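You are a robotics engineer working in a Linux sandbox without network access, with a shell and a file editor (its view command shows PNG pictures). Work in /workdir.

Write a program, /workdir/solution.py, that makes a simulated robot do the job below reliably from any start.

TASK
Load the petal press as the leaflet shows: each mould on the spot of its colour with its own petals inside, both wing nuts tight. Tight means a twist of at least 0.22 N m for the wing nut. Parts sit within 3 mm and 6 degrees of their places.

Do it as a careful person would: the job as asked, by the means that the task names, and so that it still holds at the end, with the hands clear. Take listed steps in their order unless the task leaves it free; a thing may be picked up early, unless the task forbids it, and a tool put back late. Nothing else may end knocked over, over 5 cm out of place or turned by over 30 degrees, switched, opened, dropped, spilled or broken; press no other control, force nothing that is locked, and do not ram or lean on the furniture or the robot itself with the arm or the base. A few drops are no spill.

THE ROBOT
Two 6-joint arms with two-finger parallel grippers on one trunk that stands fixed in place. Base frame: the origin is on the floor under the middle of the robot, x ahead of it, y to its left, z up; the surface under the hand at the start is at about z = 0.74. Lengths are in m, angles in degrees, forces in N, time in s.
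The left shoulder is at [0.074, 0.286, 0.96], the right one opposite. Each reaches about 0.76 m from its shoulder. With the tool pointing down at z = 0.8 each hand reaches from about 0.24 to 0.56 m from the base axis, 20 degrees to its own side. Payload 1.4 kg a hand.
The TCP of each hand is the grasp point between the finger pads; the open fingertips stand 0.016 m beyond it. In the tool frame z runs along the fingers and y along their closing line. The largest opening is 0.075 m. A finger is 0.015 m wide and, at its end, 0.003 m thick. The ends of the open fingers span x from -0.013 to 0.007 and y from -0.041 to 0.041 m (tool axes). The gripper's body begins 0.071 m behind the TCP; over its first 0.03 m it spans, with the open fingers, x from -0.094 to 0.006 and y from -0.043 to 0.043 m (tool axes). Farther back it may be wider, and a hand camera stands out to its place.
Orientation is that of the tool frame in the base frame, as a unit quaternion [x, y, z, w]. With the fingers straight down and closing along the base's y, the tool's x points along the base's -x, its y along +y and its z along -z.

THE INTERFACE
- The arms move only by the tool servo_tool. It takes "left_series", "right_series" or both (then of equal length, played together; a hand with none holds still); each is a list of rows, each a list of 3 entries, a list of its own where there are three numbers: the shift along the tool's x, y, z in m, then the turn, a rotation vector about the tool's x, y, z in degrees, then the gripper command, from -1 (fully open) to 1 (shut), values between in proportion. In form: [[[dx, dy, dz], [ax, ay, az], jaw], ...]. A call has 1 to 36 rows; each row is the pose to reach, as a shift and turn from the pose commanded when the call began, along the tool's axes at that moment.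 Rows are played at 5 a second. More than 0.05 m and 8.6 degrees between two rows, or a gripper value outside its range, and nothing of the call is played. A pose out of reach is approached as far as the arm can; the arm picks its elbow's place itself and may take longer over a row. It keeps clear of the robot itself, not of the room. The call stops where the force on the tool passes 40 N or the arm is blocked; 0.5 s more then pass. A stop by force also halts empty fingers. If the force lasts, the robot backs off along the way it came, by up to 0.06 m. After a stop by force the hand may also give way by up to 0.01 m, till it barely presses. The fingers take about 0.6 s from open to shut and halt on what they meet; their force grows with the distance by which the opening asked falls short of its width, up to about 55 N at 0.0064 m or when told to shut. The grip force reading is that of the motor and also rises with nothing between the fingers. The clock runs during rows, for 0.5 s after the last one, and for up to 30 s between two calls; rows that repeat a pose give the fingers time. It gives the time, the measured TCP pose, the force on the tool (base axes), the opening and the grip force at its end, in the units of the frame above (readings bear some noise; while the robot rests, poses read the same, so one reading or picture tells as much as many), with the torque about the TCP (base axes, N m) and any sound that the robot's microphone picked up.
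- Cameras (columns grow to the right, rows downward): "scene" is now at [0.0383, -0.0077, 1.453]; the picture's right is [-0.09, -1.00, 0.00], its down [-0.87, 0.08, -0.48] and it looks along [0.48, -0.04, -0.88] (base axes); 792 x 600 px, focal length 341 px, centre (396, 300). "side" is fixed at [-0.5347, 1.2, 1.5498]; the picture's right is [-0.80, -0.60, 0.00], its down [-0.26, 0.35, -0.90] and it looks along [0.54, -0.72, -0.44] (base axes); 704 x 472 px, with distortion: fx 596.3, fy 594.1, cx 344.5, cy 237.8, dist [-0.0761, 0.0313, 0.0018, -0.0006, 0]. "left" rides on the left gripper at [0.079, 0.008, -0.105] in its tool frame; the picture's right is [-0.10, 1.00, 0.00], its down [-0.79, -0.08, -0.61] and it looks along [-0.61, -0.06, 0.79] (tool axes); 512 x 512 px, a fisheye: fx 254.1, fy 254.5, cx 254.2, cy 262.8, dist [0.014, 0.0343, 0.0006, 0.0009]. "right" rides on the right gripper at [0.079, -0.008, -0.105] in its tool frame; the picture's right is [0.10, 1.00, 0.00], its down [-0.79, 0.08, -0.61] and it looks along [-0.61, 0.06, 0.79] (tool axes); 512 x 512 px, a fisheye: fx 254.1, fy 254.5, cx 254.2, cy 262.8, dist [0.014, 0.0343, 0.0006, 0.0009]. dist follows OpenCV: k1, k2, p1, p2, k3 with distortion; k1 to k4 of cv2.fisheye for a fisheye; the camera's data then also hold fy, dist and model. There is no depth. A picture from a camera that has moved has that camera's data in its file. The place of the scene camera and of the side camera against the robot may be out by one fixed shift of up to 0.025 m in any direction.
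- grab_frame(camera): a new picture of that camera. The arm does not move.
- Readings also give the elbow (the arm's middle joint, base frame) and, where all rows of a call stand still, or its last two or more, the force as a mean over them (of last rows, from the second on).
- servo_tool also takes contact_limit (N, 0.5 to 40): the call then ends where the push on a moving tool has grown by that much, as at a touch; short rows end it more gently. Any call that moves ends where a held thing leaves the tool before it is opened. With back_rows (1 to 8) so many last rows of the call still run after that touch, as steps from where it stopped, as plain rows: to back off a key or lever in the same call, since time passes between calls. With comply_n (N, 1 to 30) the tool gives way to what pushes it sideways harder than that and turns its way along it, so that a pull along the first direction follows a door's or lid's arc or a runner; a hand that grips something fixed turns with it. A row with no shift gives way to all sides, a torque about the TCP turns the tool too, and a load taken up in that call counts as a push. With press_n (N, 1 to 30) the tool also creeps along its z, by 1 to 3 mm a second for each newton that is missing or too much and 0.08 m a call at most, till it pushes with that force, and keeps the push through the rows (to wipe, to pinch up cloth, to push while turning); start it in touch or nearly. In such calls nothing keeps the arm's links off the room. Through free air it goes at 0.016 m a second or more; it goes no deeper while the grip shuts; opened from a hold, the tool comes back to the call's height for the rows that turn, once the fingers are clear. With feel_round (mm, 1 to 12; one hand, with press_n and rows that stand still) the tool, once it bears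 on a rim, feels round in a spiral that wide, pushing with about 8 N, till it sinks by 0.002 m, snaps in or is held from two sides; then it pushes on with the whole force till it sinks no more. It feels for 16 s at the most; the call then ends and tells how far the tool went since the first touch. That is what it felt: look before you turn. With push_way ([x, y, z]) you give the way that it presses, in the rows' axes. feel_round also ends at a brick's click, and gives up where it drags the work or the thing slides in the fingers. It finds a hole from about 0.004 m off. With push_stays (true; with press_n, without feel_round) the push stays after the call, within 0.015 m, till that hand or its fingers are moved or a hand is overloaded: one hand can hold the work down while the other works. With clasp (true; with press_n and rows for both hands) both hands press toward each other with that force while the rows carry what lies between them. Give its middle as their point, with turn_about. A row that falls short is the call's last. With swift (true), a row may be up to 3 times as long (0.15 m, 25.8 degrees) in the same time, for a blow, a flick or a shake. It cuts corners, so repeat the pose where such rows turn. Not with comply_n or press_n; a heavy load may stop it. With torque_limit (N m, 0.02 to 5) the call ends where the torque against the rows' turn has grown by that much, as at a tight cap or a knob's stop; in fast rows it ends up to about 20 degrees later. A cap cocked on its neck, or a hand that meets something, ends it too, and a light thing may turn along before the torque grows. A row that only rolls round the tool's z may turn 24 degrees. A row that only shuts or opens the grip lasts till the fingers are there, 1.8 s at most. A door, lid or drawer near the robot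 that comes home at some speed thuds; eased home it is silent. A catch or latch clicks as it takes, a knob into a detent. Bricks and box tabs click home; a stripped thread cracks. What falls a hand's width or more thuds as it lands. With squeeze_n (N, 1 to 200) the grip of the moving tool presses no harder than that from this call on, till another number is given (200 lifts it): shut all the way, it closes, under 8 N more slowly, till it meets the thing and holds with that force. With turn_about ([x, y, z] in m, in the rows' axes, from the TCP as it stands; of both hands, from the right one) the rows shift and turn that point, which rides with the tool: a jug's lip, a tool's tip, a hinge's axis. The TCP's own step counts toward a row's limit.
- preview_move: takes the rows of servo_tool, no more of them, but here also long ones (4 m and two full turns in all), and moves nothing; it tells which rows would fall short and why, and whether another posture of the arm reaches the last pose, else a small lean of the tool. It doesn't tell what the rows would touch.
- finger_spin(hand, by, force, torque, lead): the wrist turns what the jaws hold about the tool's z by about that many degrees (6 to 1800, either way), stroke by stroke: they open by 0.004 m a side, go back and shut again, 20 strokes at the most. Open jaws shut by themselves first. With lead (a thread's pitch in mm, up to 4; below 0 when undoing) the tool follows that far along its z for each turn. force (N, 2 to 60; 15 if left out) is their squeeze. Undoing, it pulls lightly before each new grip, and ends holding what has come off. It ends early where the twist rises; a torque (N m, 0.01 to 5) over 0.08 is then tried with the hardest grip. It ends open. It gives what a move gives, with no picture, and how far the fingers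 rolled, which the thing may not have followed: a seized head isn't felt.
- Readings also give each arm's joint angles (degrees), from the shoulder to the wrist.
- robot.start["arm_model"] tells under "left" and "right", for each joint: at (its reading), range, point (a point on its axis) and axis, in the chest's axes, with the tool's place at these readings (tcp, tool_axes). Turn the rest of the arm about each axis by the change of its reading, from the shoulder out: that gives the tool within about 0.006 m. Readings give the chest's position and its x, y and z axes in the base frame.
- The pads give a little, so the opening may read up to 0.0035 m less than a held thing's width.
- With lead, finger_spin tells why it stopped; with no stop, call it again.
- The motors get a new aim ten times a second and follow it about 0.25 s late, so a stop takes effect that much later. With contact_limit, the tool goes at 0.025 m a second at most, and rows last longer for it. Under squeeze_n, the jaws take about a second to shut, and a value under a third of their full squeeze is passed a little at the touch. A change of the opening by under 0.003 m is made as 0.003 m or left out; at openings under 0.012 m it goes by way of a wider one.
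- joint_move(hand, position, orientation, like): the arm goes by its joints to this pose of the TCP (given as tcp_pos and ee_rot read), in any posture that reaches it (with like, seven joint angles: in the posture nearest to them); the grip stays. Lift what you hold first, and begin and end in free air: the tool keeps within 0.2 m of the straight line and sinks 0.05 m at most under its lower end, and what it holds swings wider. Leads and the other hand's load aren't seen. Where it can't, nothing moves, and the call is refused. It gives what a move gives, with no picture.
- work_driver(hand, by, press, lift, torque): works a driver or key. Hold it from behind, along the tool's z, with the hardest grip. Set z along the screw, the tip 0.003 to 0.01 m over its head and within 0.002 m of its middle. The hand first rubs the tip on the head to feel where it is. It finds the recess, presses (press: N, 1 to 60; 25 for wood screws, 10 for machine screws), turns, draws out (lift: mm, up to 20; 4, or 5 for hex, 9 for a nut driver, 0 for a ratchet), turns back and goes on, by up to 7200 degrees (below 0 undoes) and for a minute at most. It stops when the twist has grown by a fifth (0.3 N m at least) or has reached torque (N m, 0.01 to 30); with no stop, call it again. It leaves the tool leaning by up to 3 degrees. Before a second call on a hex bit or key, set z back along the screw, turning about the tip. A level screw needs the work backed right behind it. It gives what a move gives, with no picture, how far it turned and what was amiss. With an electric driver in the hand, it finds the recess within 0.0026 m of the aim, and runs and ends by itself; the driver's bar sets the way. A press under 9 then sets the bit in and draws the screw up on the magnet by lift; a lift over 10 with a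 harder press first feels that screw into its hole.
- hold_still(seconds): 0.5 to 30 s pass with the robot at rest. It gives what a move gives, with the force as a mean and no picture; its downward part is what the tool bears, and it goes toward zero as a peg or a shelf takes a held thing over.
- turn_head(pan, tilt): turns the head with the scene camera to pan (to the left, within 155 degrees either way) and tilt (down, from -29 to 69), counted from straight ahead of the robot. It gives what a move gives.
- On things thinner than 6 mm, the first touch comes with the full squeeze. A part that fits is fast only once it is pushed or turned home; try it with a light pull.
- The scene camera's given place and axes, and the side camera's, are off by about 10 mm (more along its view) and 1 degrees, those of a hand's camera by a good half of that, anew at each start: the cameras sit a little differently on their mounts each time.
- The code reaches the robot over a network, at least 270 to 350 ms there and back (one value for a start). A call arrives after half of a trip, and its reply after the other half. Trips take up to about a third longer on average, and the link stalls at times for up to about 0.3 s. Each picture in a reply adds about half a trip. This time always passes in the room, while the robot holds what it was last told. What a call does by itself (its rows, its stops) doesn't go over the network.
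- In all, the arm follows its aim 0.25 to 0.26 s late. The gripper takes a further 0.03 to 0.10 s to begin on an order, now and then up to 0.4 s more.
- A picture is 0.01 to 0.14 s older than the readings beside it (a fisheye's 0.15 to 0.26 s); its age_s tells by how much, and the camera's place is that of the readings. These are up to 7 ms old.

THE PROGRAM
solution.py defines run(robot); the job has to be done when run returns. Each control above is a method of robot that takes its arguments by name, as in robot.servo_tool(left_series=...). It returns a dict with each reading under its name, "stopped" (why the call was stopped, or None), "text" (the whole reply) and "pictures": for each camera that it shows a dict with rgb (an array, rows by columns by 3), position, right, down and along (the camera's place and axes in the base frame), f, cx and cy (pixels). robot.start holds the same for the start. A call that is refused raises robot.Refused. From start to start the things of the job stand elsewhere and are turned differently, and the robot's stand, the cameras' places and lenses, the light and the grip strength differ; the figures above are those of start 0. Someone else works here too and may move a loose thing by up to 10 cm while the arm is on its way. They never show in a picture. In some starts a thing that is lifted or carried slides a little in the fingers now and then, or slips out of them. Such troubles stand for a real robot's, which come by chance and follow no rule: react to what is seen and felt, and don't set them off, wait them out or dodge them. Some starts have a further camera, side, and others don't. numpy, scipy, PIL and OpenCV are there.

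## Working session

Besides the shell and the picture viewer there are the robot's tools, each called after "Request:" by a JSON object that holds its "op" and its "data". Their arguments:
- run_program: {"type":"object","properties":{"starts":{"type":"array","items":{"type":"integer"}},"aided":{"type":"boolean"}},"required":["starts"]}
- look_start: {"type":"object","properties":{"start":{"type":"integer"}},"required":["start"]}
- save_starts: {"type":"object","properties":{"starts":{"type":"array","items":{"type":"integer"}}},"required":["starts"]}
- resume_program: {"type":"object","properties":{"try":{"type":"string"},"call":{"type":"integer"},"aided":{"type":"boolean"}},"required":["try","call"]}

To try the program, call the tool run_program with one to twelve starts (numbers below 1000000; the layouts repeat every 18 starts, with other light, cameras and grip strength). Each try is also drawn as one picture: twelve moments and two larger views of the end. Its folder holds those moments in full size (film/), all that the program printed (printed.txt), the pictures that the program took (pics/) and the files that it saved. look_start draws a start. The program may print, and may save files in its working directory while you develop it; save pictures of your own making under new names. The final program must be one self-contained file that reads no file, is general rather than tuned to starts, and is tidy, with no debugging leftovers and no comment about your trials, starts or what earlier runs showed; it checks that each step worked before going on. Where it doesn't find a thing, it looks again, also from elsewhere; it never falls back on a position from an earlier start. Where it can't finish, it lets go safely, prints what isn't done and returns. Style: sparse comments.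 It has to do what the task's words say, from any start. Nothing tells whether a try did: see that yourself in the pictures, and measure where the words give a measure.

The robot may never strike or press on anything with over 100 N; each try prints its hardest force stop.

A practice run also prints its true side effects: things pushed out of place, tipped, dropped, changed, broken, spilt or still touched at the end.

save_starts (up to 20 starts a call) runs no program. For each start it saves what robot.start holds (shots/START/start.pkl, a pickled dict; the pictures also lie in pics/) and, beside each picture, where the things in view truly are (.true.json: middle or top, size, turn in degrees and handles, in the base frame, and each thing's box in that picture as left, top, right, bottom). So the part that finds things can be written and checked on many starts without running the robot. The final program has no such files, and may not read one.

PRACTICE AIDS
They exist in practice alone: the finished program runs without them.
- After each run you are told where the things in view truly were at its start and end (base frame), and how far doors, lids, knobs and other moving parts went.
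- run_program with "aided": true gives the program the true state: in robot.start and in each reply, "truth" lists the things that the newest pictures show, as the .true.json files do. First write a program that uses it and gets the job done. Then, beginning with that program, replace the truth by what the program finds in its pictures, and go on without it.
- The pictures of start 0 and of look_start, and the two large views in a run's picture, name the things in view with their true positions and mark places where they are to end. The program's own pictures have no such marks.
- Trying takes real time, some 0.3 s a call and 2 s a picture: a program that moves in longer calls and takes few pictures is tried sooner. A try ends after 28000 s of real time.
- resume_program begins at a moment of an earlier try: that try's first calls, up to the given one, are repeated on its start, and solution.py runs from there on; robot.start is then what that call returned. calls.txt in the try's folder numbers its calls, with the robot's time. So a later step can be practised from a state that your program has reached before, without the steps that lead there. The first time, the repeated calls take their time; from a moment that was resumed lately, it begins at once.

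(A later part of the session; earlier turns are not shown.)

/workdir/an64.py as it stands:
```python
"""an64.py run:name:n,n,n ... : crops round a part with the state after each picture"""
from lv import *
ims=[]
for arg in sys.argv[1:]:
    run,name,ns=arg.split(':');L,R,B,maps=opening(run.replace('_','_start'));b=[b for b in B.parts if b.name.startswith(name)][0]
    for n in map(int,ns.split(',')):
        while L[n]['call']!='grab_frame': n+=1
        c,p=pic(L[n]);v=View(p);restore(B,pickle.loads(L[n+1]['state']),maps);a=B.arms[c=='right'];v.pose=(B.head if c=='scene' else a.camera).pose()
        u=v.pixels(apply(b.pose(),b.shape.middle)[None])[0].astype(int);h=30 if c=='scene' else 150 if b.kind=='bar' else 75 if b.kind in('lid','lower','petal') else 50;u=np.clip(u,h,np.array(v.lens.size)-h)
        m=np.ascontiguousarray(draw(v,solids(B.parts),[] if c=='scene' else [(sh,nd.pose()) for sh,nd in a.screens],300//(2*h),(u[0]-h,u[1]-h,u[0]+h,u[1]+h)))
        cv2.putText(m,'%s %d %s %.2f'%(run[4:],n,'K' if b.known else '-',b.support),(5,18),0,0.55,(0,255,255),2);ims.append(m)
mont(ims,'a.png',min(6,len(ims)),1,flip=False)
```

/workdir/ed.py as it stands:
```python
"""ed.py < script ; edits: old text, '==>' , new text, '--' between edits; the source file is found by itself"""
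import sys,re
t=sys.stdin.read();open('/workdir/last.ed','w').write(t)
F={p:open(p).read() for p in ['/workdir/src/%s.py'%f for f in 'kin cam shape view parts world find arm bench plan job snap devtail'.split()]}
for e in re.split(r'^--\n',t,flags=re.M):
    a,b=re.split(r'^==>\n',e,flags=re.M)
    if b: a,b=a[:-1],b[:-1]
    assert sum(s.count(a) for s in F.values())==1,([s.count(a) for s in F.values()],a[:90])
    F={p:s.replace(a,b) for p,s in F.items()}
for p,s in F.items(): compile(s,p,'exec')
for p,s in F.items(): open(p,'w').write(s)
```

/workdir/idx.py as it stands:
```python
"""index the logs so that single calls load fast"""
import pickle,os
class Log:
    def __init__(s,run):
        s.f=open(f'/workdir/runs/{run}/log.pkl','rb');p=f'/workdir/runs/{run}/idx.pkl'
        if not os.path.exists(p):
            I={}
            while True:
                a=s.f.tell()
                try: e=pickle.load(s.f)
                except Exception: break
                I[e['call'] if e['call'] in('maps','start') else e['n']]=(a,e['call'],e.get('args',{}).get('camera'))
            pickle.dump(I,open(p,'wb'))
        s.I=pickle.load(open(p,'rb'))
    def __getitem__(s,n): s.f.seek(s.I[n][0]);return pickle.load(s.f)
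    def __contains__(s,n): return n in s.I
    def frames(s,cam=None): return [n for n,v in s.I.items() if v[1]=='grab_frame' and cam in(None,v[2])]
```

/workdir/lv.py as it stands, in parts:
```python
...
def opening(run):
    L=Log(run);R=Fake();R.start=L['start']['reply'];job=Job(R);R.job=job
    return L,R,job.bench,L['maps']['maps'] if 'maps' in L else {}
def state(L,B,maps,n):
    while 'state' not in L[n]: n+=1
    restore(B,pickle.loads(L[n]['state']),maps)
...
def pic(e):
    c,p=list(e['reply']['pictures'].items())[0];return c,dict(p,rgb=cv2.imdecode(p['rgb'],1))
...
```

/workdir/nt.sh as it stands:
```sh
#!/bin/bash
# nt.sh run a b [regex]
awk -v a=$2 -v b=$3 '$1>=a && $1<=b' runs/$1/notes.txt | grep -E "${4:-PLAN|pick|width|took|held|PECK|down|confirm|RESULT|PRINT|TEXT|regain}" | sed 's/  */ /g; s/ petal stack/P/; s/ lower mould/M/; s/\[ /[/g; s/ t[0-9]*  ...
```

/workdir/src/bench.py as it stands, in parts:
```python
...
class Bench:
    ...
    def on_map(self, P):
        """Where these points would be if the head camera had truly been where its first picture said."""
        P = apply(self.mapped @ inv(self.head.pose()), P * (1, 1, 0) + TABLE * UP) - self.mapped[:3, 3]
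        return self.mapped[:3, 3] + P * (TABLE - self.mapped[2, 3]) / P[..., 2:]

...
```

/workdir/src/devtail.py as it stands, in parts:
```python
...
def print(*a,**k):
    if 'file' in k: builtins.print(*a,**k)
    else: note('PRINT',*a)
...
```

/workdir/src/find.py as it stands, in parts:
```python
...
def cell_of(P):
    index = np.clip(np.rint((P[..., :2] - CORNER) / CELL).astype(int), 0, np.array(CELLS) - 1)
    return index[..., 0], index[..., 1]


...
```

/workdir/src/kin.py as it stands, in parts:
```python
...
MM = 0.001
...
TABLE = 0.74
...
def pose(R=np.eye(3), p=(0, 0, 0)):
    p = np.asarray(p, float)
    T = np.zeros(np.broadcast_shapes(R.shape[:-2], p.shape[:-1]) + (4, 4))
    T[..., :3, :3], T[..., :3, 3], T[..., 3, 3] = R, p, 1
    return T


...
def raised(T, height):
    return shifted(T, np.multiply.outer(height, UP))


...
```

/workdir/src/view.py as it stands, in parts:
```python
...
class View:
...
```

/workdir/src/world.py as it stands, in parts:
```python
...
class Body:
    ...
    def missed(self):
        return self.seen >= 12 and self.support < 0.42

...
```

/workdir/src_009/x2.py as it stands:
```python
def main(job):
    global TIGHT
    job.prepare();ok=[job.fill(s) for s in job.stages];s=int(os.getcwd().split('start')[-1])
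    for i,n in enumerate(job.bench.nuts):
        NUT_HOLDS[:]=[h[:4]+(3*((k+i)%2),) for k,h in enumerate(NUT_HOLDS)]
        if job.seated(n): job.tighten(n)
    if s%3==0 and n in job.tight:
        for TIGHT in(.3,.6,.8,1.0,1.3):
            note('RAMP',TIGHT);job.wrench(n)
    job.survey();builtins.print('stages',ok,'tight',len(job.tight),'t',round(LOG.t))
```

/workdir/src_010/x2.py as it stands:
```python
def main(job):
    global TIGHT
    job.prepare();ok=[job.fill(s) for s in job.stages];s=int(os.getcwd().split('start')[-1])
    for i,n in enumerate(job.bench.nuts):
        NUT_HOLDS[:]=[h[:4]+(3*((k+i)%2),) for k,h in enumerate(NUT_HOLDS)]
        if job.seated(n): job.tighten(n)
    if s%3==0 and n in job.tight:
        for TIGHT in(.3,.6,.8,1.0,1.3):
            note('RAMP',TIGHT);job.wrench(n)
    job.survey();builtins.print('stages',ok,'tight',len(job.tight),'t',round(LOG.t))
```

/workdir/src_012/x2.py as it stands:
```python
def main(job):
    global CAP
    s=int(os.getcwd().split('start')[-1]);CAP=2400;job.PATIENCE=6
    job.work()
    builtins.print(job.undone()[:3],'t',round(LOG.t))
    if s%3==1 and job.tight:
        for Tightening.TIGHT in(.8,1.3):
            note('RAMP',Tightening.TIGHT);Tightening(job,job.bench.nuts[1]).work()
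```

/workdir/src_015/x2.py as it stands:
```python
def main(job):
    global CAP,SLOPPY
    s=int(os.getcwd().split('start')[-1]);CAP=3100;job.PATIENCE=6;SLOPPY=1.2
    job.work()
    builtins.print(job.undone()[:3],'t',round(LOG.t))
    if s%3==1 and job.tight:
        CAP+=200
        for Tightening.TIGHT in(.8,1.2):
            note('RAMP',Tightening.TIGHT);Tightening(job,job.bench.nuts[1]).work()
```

```bash
cd /workdir && P='PLAN|PRINT|pick|took|width|seek'; ./nt.sh 017_start46 49 67 "$P|track" 150; echo; for s in 38 44; do n=$(grep -n "PRINT.*nut 2" runs/017_start$s/notes.txt | head -1 | cut -d: -f2 | cut -d' ' -f1); ./nt.sh 017_start$s $((n-20)) $((n+60)) "$P" 140 | head -24; echo; done; python an64.py "018_1:red:95,98,102,106,108,111" "017_46:blue lower:52,54,61"
```

```text
49 track head camera 0.91 missed: []
49 seek blueM 0.85 (469.1 54.3 0.0 y-101.3 t0.0)
49 PLAN blueM right 15 54.0 2.8 True (469.1 54.3 0.0 y-101.3 t0.0) (465.8 -134.2 16.0 y-87.0 t0.1)
53 track right camera 0.91 missed: [('white lid', 28, 0.0)]
53 seek white lid 0.28 (656.7 147.0 0.0 y-12.5 t0.0)
53 PRINT things have moved near blueM
55 track right camera 0.94 missed: []
55 seek white lid 0.32 (623.7 119.4 0.0 y-17.6 t0.0)
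58 track head camera 0.93 missed: []
58 seek white lid 0.78 (629.7 150.0 0.0 y-152.9 t0.0)
58 PLAN blueM right 15 54.0 4.9 True (469.3 53.9 -0.0 y-102.7 t0.0) (465.7 -135.3 16.0 y-86.9 t0.1)
62 track right camera 0.9 missed: [('white lid', 32, 0.04)]
62 seek white lid 0.34 (640.3 132.0 0.0 y165.1 t0.0)
62 PRINT things have moved near blueM
64 track right camera 0.9 missed: []
64 seek white lid 0.35 (626.4 153.5 0.0 y-128.4 t0.0)
67 track head camera 0.93 missed: []
67 seek white lid 0.78 (629.7 150.0 0.0 y-152.9 t0.0)
67 PLAN yellowM left 0 44.0 5.5 False (407.0 184.4 0.0 y3.4 t0.0) (380.0 40.0 0.0 y120.0 t0.0)

866 pick nut 2 off [2. 0.2 2.8] [-0.1 0.1 -0.3] support 0.84
869 pick nut 2 off [0.5 -1.5 0.4] [0.1 0.2 0.1] support 0.81
870 width 15.7
876 pick nut 2 off [2.4 1.2 2.8] [0.1 -0.1 0.3] support 0.66
879 pick nut 2 off [-5.3 -0.4 -4.6] [0.3 -0.3 -0.3] support 0.76
882 pick nut 2 off [1.3 0.3 2.9] [-0.4 0. -0.3] support 0.62
885 pick nut 2 off [-4.8 -4.1 -7.6] [0.7 -0.3 -0.2] support 0.77
886 PRINT the fingers do not get round nut 2
893 pick nut 2 off [-2.8 -1.6 -3. ] [0.5 -0.4 0.1] support 0.67
896 pick nut 2 off [3.8 0.5 2.3] [-0.1 0.1 -0.2] support 0.69
899 pick nut 2 off [2.4 -0.1 4. ] [0. 0.1 -0.2] support 0.69
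902 pick nut 2 off [1.4 1.5 3.3] [-0.8 0.3 0.2] support 0.71
903 width 14.8
909 pick nut 2 off [4.8 -2. 4.1] [-0.2 0.5 -0.5] support 0.82
912 pick nut 2 off [3.4 -2.1 3.6] [0.4 0.3 -0.1] support 0.79
915 pick nut 2 off [0.9 1.1 1. ] [0. 0.3 0.1] support 0.82
916 width 15.7
922 pick nut 2 off [0.6 -0.7 -0.2] [0.3 -0.3 0.3] support 0.58
923 width 15.1
929 pick nut 2 off [-0.3 -2.5 1.7] [-0. 0.1 -0.1] support 0.87
930 width 15.7
936 pick nut 2 off [1. 0.6 1.8] [0. -0.1 0.2] support 0.66
937 width 15.1
943 pick nut 2 off [1.9 -2.5 2.4] [0. 0.4 -0.3] support 0.82

575 PLAN nut 2 right -36 37.5 16.3 False (206.2 -170.1 0.0 y-92.3 t0.0) (320.0 -40.0 0.0 y60.0 t0.0)
581 pick nut 2 off [0.6 0.5 1.1] [0.1 0.2 -0.6] support 0.88
582 width 15.8 37.5 49.6
582 PRINT the grip on nut 2 failed
586 PLAN nut 2 right -42 16.0 9.1 False (203.3 -168.4 0.0 y-16.7 t0.0) (320.0 -40.0 0.0 y120.0 t0.0)
592 pick nut 2 off [-2.6 -0.7 4.6] [0.3 -0.3 -0.2] support 0.86
595 pick nut 2 off [-2.8 -0.8 4.5] [0.1 -0.3 -0.1] support 0.84
598 pick nut 2 off [-3.3 -0.4 4.4] [0.1 -0.3 -0.1] support 0.9
601 pick nut 2 off [-2.4 -0.6 5.3] [0.1 -0.4 -0.1] support 0.87
602 PRINT the fingers do not get round nut 2
604 PLAN nut 2 right -42 16.0 11.0 False (203.2 -168.6 0.0 y-16.8 t0.0) (320.0 -40.0 0.0 y120.0 t0.0)
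610 pick nut 2 off [-2.3 -1.4 4.7] [0.1 -0. -0.1] support 0.9
613 pick nut 2 off [-3.1 -0.1 4.9] [-0. -0.3 -0. ] support 0.87
616 pick nut 2 off [-2. -0.7 5.4] [0.1 -0.2 -0.2] support 0.89
619 pick nut 2 off [-2. -0.1 5.5] [0. -0.2 -0.1] support 0.86
620 PRINT the fingers do not get round nut 2
622 PLAN nut 2 right -36 16.0 12.7 False (203.4 -168.7 0.0 y-16.8 t0.0) (280.0 -120.0 0.0 y-60.0 t0.0)
628 pick nut 2 off [0.5 -1.3 0.8] [0.1 0.2 -0.1] support 0.89
629 width 15.8 16.0 50.2
630 took nut 2 [-7.7 0.5 18.3] 0.87
638 PLAN nut 2 left 8 16.0 2.3 True (279.4 -119.6 0.0 y-59.7 t0.0) (399.6 118.0 69.7 y-74.3 t0.1)
```

View /workdir/a.png

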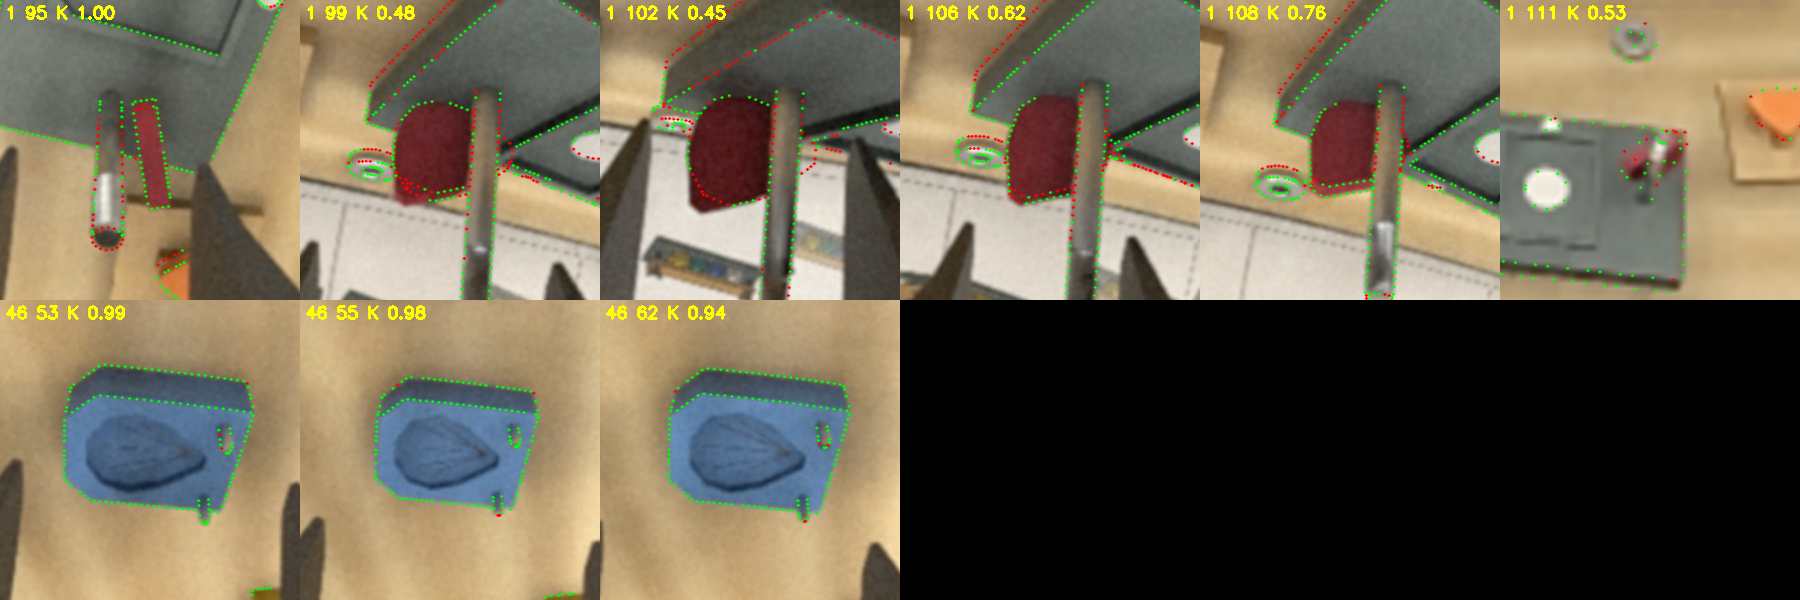

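```bash
cd /workdir && python ed.py <<'E'
    def place_board(self):
==>
    def from_leaflets(self, P):
        mapped = self.on_map(P)
        mapped[..., 0] += 3 * MM - self.LEAFLET_SLOPE * (P[..., 2] - TABLE)
        return self.from_tall[cell_of(mapped)]

    def behind_leaflet(self, view, body):
        return self.from_leaflets(np.linspace(view.pose[:3, 3], body.pose()[:3, 3], 40)[8:]).min() < 5 * MM

    def place_board(self):
--
class Bench:
==>
class Bench:
    LEAFLET_SLOPE = 0.25

--
    LEAFLET_SLOPE = 0.25
    ROBOT_FRONT = 0.168
==>
    ROBOT_FRONT = 0.168
--
        bench, mapped = self.bench, self.bench.on_map(P)
        wall = mapped @ bench.wall[:3] + bench.wall[3] - 6 * MM
        mapped[..., 0] += 3 * MM - self.LEAFLET_SLOPE * (P[..., 2] - TABLE)
        leaflet = bench.from_tall[cell_of(mapped)] - radii
==>
        bench = self.bench
        wall = bench.on_map(P) @ bench.wall[:3] + bench.wall[3] - 6 * MM
        leaflet = bench.from_leaflets(P) - radii
--
        gone = [b for b in self.parts if b is not arm.holding and (b.missed() if b is wanted else b.gone())]
==>
        gone = [b for b in self.parts if b is not arm.holding
                and (b.missed() if b is wanted else b.gone() and not self.behind_leaflet(view, b))]
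--
            T = raised(T[i, k], (6 if self.body.kind == "petal" else 2.5) * MM)
==>
            sunken = self.body.kind == "petal" and (seating or self.body.parent is not None)
            T = raised(T[i, k], (6 if sunken else 2.5) * MM)
E
python - <<'E'
from lv import *
L,R,B,maps=opening('017_start46')
for n in (53,62):
    state(L,B,maps,n);v=View(pic(L[n])[1]);v.pose=B.arms[1].camera.pose();print([b.name for b in B.parts if B.behind_leaflet(v,b)])
E
cat mockall.sh; timeout 570 bash mockall.sh 2>&1 | cut -c1-220
```

```text
['white lid', 'nut 1', 'nut 2']
['white lid', 'nut 1', 'nut 2']
python -u mock.py 0 1 2 3 4 5 6 7 8 $* > m1.txt 2>&1 &
python -u mock.py 9 10 11 12 13 14 15 16 17 $* > m2.txt 2>&1; wait; cat m1.txt m2.txt | cut -c1-220
```

```bash
cd /workdir && cat m1.txt m2.txt | cut -c1-220; pgrep -f mock.py; cat mock.py | head -70
```

```text
== 0 0 70 s {'rows': 5758, 'gap': (7.8, 'nut 1'), 'mid': (25.0, 'white lid')} [12, 12]
    whi:l34/7x yel:l0/6x> nut:r0/14> Wr14/190 Wl14/190
== 1 0 46 s {'rows': 5691, 'gap': (1.6, 'teal lid'), 'mid': (15.7, 'sleeve 2')} [12, 12]
    whi:l15/6x pin:r0/5 red:r15/5 pur:r15/6 tea:l-36/10> sle:r-36/5 was:r39/7 Wl14/190 Wr14/190
== 2 0 69 s {'rows': 7272, 'gap': (3.0, 'blue lid'), 'mid': (35.0, 'white lid')} [13, 24]
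    blu:l34/7x yel:l8/8> whi:l0/12> whi:l28/8x tea:l44/15x> tea:r15/6x pin:r34/6 whi:l28/5x yel:l0/7x> blu:l0/12x> blu:r-20/8 tea:l34/12> tea:r22/5 cla:r28/6 was:r34/6 nut:r39/8 Wr14/190 Wl34/120
== 3 0 89 s {'rows': 6092, 'gap': (9,), 'mid': (19.0, 'blue lid')} [13, 12]
    whi:l-10/6x> tea:l0/6x> tea:l28/8x> Wr14/190 Wl14/190
== 4 0 105 s {'rows': 6048, 'gap': (3.6, 'teal lower m'), 'mid': (20.6, 'blue lid')} [12, 13]
    tea:l34/6x yel:l34/6 yel:l0/6> blu:l-20/6x> Wr14/190 Wl14/190
== 5 0 110 s {'rows': 6978, 'gap': (9,), 'mid': (35.0, 'blue lid')} [13, 24]
    whi:l28/6x blu:l34/10x tea:l8/8> yel:l39/12> tea:l0/6x> blu:l0/6x> yel:l28/8x> nut:r34/7 Wr14/190 Wl28/135
== 9 0 103 s {'rows': 5997, 'gap': (6.8, 'nut 2'), 'mid': (23.0, 'yellow lower')} [12, 12]
    blu:l15/6> yel:l15/6> nut:r39/8 Wl14/190 Wr14/190
== 10 0 82 s {'rows': 6357, 'gap': (3.4, 'white lid'), 'mid': (20.0, 'nut 2')} [13, 12]
    tea:l0/6x> yel:r34/7x blu:l-28/7x> whi:l44/18> nut:r-28/16> nut:r-28/18> Wr14/190 Wr14/190
== 11 0 97 s {'rows': 6186, 'gap': (6.0, 'blue lower m'), 'mid': (19.0, 'blue lower m'), 'dip': (30, 'left')} [12, 12]
    whi:l-28/8x> blu:l44/11 blu:l8/5x yel:l-20/6x> nut:r34/13> Wl14/190 Wr14/189
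== 12 0 94 s {'rows': 5986, 'gap': (4.2, 'yellow lid'), 'mid': (10.2, 'white lid')} [12, 12]
    yel:r8/6 blu:l0/6x> yel:l44/10x> whi:l-36/18> sle:r-42/7 nut:r34/6 Wr14/190 Wl14/190
== 13 0 84 s {'rows': 6135, 'gap': (3.7, 'yellow lid'), 'mid': (19.4, 'nut 1')} [12, 12]
    tea:l22/8> red:r28/5 pin:r0/7> yel:l28/5 nut:r34/9> Wr14/190 Wl14/190
== 14 0 100 s {'rows': 6402, 'gap': (7.9, 'teal lid'), 'mid': (25.8, 'nut 1')} [12, 12]
    yel:l34/6 pin:r34/6 pur:r15/6 yel:l0/6> tea:l34/10> sle:r44/9 nut:r34/13> Wr14/190 Wl14/189
"""dry run of the job on explored layouts (layouts.pkl), with ideal arms and no pictures: mock.py 0 1 2 [v] [r=seed]"""
from lv import *
import dev
V='v' in sys.argv;O=dict(a.split('=') for a in sys.argv if '=' in a);LAY=pickle.load(open('layouts.pkl','rb'))
def nt(*a):
    if V or a[0] in('PLAN','WRENCH'): OUT.append(a)
dev.note=nt
R=opening('009_start0')[1];R.Refused=KeyError
def dry(s,seed):
    job=Job(R);B=job.bench;restore(B,*LAY[s]);stat=dict(rows=0,gap=(9,))
    if seed:
        g=np.random.default_rng(seed*100+s)
        for b in B.lowers+B.lids+B.nuts: b.local=b.local@flat(0,0,0,g.uniform(0,6.3))
        if g.random()<.3: B.base.local=B.base.local@flat(0,0,0,math.pi)
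    for b in B.parts:
        if not b.known: b.put(flat(.548,-.372,TABLE),1e-3)
    def play(s,path,**k):
        qs=[s.q]
        for e in path:
            q,s.opening=e if isinstance(e,tuple) else (e,s.opening)
            qs+=[(qs[-1]+q)/2,q];stat['rows']+=1
        if len(path)>6:
            r=Room(B,B.parts+[B.board],.7,-.015);pass;r.ROBOT_FRONT=-1;r.AMPLE=1;w=B.wall;B.wall=w+(0,0,0,.015)
            Ts=np.array([s.pose(q=q) for q in qs]);g=r.hand(s,Ts,s.width)/MM-15;B.wall=w;tag=OUT[-1][1][:12] if OUT else ''
            stat['gap']=min(stat['gap'],(round(float(g[-1]),1),tag))
            mid=(norm((Ts-Ts[0])[:,:2,3])>.035)&(norm((Ts-Ts[-1])[:,:2,3])>.035)
            if mid.any():
                stat['mid']=min(stat.get('mid',(99,)),(round(float(g[mid].min()),1),tag))
                r=Room(B,[s.holding],berth=-1);r.ROBOT_FRONT=-1
                for d in(0,10,20,30):
                    if r.laden(s,raised(Ts[mid],-d*MM)).min()<4*MM: stat['dip']=min(stat.get('dip',(99,)),(d,tag))
        s.q=s.goal=q;s.parked=False
        if 'squeeze_n' in k: s.width=job.w
        elif s.opening>0: s.width=s.opening
    Arm.play=play;Arm.led=lambda s,p:list(p);Arm.strain=lambda *a,**k:0;Arm.anchor=lambda *a:True
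    def look(s,arm,wanted=None):
        for b in s.parts: b.seen,b.support=20,1.
    def confirm(s,view,arm,body,T,sigma,least): body.move(T);return True
    def survey(s): s.changed=False
    Bench.look=look;Bench.survey=survey;Bench.picture=Bench.follow=lambda *a:None;Bench.confirm=confirm
    g0=job.grasp;turn={}
    def grasp(arm,body,grip): job.w=grip.width-MM;return g0(arm,body,grip)
    def stroke(s):
        r=s.heading(s.arm.pose())-s.low;s.arm.play(s.swing(s.arm.pose(),s.low));turn[s.nut]=turn.get(s.nut,[])+[round(r/DEG)];return sum(turn[s.nut])>2100
    job.grasp=grasp;Tightening.stroke=stroke;job.PATIENCE=4
    t=time.time()
    for arm in B.arms[::-1]: list(job.look_round(arm, ((0.15, 0.92, 0.0, 0.075), (0.25, 0.88, 0.9, 0.0), (0.12, 0.87, -1.3, 0.04))))
    job.work();print('==',s,seed,round(time.time()-t),'s',stat,[len(v) for v in turn.values()]);return job
if __name__=='__main__':
  for s in [int(a) for a in sys.argv[1:] if a.isdigit()]:
   for seed in eval(O.get('r','[0]')):
    OUT=[];seen=set();dev.print=lambda *a:(str(a) in seen or 'loaded' in str(a) or 'Not done' in str(a) or print(*a),seen.add(str(a)))
    dry(s,seed)
    if V:
        for o in OUT: print(*o)
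    elif 'q' not in sys.argv: print('   ',' '.join('%s:%s%d/%.0f%s'%(o[1][:3],o[2][0],o[3],o[5],('x' if o[4]==44 else '')+('' if o[6] else '>')) if o[0]=='PLAN' else 'W%s%d/%d'%(o[1][0],o[2],o[4]-o[3]) for o in OUT if o[0]!='PLAN' or o[5]>5 or not o[6]))
```

```bash
cd /workdir && (python -u mock.py 6 7 8 > m1.txt 2>&1 &  python -u mock.py 15 16 17 > m2.txt 2>&1; wait); cat m1.txt m2.txt | cut -c1-220; cat src/cam.py; sed -n 110,171p src/kin.py
```

```text
== 6 0 83 s {'rows': 6561, 'gap': (9,), 'mid': (35.2, 'blue lid')} [24, 12]
    whi:l34/7x tea:l0/9x> blu:r15/6 yel:l0/6x> yel:l0/6x> blu:l0/6x> nut:r34/6 Wr14/155 Wr14/190
== 7 0 62 s {'rows': 6749, 'gap': (9,), 'mid': (22.4, 'yellow lower')} [23, 12]
    blu:l28/5x tea:l0/9x> whi:l44/12> yel:l44/25> yel:l0/6x> blu:l34/6 whi:l-10/8x> Wl14/155 Wr14/190
== 8 0 117 s {'rows': 6465, 'gap': (-1.6, 'teal lower m'), 'mid': (23.0, 'sleeve 2'), 'dip': (30, 'left')} [12, 13]
    whi:l15/6x yel:l39/10x> tea:l44/11x> whi:l8/6> yel:l0/6x> tea:l-20/7x> sle:r-36/6 nut:r44/10 nut:r0/15> Wl14/190 Wr14/190
== 15 0 60 s {'rows': 5982, 'gap': (2.4, 'orange petal'), 'mid': (25.2, 'teal lower m')} [12, 12]
    yel:l-20/6x> tea:l34/18> pur:r0/5 tea:l0/5x> Wr14/190 Wl14/190
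== 16 0 74 s {'rows': 6462, 'gap': (9,), 'mid': (25.0, 'white lower ')} [12, 12]
    yel:l0/8> tea:l0/8> whi:l28/8> yel:l0/6> whi:l48/12x> Wl14/190 Wr14/190
== 17 0 86 s {'rows': 6033, 'gap': (5.7, 'yellow lid'), 'mid': (19.0, 'yellow lid'), 'dip': (30, 'right')} [12, 12]
    yel:r22/7 whi:l0/7x> tea:l28/12> tea:r15/6x blu:l0/8> yel:l34/11x> Wr14/190 Wr14/190


class Lens:
    def __init__(self, picture):
        self.f = np.array([picture["f"], picture.get("fy", picture["f"])])
        self.c = np.array([picture["cx"], picture["cy"]]) - 0.5
        self.k = np.array(picture["dist"]) if picture.get("model") == "fisheye" else None
        self.size = np.array(picture["rgb"].shape[1::-1])

    def bent(self, t):
        s = t * t
        return t * (1 + s * (self.k[0] + s * (self.k[1] + s * (self.k[2] + s * self.k[3]))))

    def project(self, P):
        if self.k is None:
            return P[..., :2] / np.maximum(P[..., 2:], 1e-3) * self.f + self.c
        r = np.sqrt(P[..., 0] ** 2 + P[..., 1] ** 2) + 1e-9
        return P[..., :2] * (self.bent(np.arctan2(r, P[..., 2])) / r)[..., None] * self.f + self.c

    def rays(self, uv):
        xy = (np.asarray(uv, float) - self.c) / self.f
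        r = norm(xy)[..., None] + 1e-9
        grid = np.linspace(0, 1.6, 400)
        t = np.arctan(r) if self.k is None else np.interp(r, self.bent(grid), grid)
        return np.concatenate([xy / r * np.sin(t), np.cos(t)], -1)

    def slopes(self, P):
        uv = self.project(P)
        return uv, np.stack([(self.project(P + 1e-6 * e) - uv) * 1e6 for e in np.eye(3)], -1)

    def shows(self, uv, border=4):
        inside = ((uv > border) & (uv < self.size - 1 - border)).all(-1)
        return inside if self.k is None else inside & (norm((uv - self.c) / self.f) < 1.10)


def camera_pose(picture):
    u, _, vt = np.linalg.svd(np.array([picture["right"], picture["down"], picture["along"]]).T)
    return pose(u @ vt, picture["position"])
    LOW = np.radians([-140, -88, 27, -88, -88, -118])
    HIGH = np.radians([140, 118, 175, 88, 88, 118])

    def __init__(self, side):
        self.side = side
        self.root = np.array([0.06, 0.3 * side, 0.96])

    def joints(self, reading):
        q = np.radians(np.array(reading)[[0, 1, 3, 4, 5, 6]] - [0, 0, 0, 0, 90, 0])
        return q * [-self.side, 1, 1, 1, -self.side, -self.side]

    def reading(self, q):
        angles = np.degrees(q * [-self.side, 1, 1, 1, -self.side, -self.side]) + [0, 0, 0, 0, 90, 0]
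        return np.insert(angles, 2, 0).tolist()

    def frames(self, q):
        A = rot_axis(2, q[0])
        B = A @ rot_axis(1, q[1] + q[2] - math.pi / 2)
        C = B @ rot_axis(1, q[3])
        R = C @ rot_axis(2, -q[4]) @ rot_axis(0, q[5]) @ self.ALIGN
        shoulder = self.root + self.HUB * A[:, 0]
        elbow = shoulder + self.UPPER * (A[:, 0] * math.sin(q[1]) + UP * math.cos(q[1]))
        pitch = elbow + B @ (self.FORE, 0, self.CRANK)
        wrist = pitch + self.WRIST * C[:, 0]
        points = np.array([self.root, shoulder, elbow, pitch, wrist, wrist])
        axes = np.array([UP, A[:, 1], A[:, 1], A[:, 1], -C[:, 2], R[:, 2]])
        return pose(R, wrist + R @ self.HAND), points, axes

    def fk(self, q):
        return self.frames(q)[0]

    def jacobian(self, q):
        T, points, axes = self.frames(q)
        return np.c_[np.cross(axes, T[:3, 3] - points), axes].T

    def ik(self, T):
        """Joint angles for tool poses, and the least margin to a limit (below 0: out of reach)."""
        R = T[..., :3, :3]
        w = T[..., :3, 3] - R @ self.HAND - self.root
        swing = np.arctan2(w[..., 1], w[..., 0])
        M = rot_axis(2, -swing) @ R @ self.ALIGN.T
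        pitch = np.arctan2(-M[..., 2, 0], M[..., 0, 0])
        sway = -np.arcsin(np.clip(M[..., 1, 0], -1, 1))
        roll = np.arctan2(-M[..., 1, 2], M[..., 1, 1])
        r = np.hypot(w[..., 0], w[..., 1]) - self.HUB - self.WRIST * np.cos(pitch)
        h = w[..., 2] + self.WRIST * np.sin(pitch)
        fore = math.hypot(self.FORE, self.CRANK)
        c = (r * r + h * h - self.UPPER ** 2 - fore ** 2) / (2 * self.UPPER * fore)
        bend = np.arccos(np.clip(c, -1, 1))
        lift = np.arctan2(r, h) - np.arctan2(fore * np.sin(bend), self.UPPER + fore * np.cos(bend))
        elbow = bend + math.atan2(self.CRANK, self.FORE)
        q = np.stack([swing, lift, elbow, pitch - lift - elbow + math.pi / 2, sway, roll], -1)
        return q, self.margin(q)

    def margin(self, q):
        return np.minimum(q - self.LOW, self.HIGH - q).min(-1)

    def wrist(self, T):
        """The frame of the wrist's motor for tool poses; the motor stands out along its x."""
        centre = T[..., :3, 3] - T[..., :3, :3] @ self.HAND
        side = unit(np.cross(UP, centre - self.root))
        out = unit(np.cross(T[..., :3, 2], side))
```

```bash
cd /workdir && ls && cat build.sh && wc -l src/* && cat x2.py 2>/dev/null || cat src/x2.py
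```

```text
a.png
a1.png
a2.png
a3.png
an1.py
an10.py
an11.py
an12.py
an13.py
an14.py
an15.py
an16.py
an17.py
an18.py
an19.py
an2.py
an20.py
an21.py
an22.py
an23.py
an24.py
an25.py
an26.py
an27.py
an28.py
an29.py
an3.py
an30.py
an31.py
an32.py
an33.py
an34.py
an35.py
an36.py
an37.py
an38.py
an39.py
an4.py
an40.py
an41.py
an42.py
an43.py
an44.py
an45.py
an46.py
an47.py
an48.py
an49.py
an5.py
an50.py
an51.py
an52.py
an53.py
an54.py
an6.py
an60.py
an61.py
an62.py
an63.py
an64.py
an65.py
an66.py
an7.py
an8.py
an9.py
b.png
build.sh
c.png
cases_petal.pkl
cases_sleeve.pkl
dev.py
ed.py
ends.py
hollow.pkl
idx.py
jl.py
kinerr.pkl
last.ed
lay.py
layouts.pkl
leaf.py
lv.py
m1.png
m1.txt
m2.txt
mkprobe.py
mock.py
mockall.sh
mont.py
mounts.pkl
nt.sh
o1.txt
o2.txt
off.py
par.pkl
par0.pkl
parA.pkl
pics
raw.pkl
res.pkl
res0.pkl
resA.pkl
rest.pkl
rp.pkl
rp.py
runs
shots
sm.py
solution.py
src
src_009
src_010
src_012
src_015
src_017
src_old
start0
sumstarts.py
t1.py
t2.py
t3.py
t4.py
#!/bin/bash
cd /workdir/src
M="kin.py cam.py shape.py view.py parts.py world.py find.py arm.py bench.py plan.py job.py"
cat devhead.py $M snap.py devtail.py "$@" > ../solution.py
python -c "import ast;ast.parse(open('/workdir/solution.py').read())"
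   184 src/arm.py
   224 src/bench.py
    38 src/cam.py
     2 src/devhead.py
    33 src/devtail.py
   219 src/find.py
   524 src/job.py
   172 src/kin.py
   108 src/parts.py
   307 src/plan.py
    45 src/probe1.py
    66 src/probe2.py
    34 src/probe3.py
    45 src/probe4.py
    96 src/shape.py
    19 src/snap.py
   221 src/view.py
   172 src/world.py
   108 src/x1.py
     5 src/x2.py
     6 src/x3.py
    23 src/x4.py
    37 src/x5.py
  2688 total
def main(job):
    global CAP
    CAP=3600;job.PATIENCE=6
    job.work()
    builtins.print(job.undone()[:3],'t',round(LOG.t))
```

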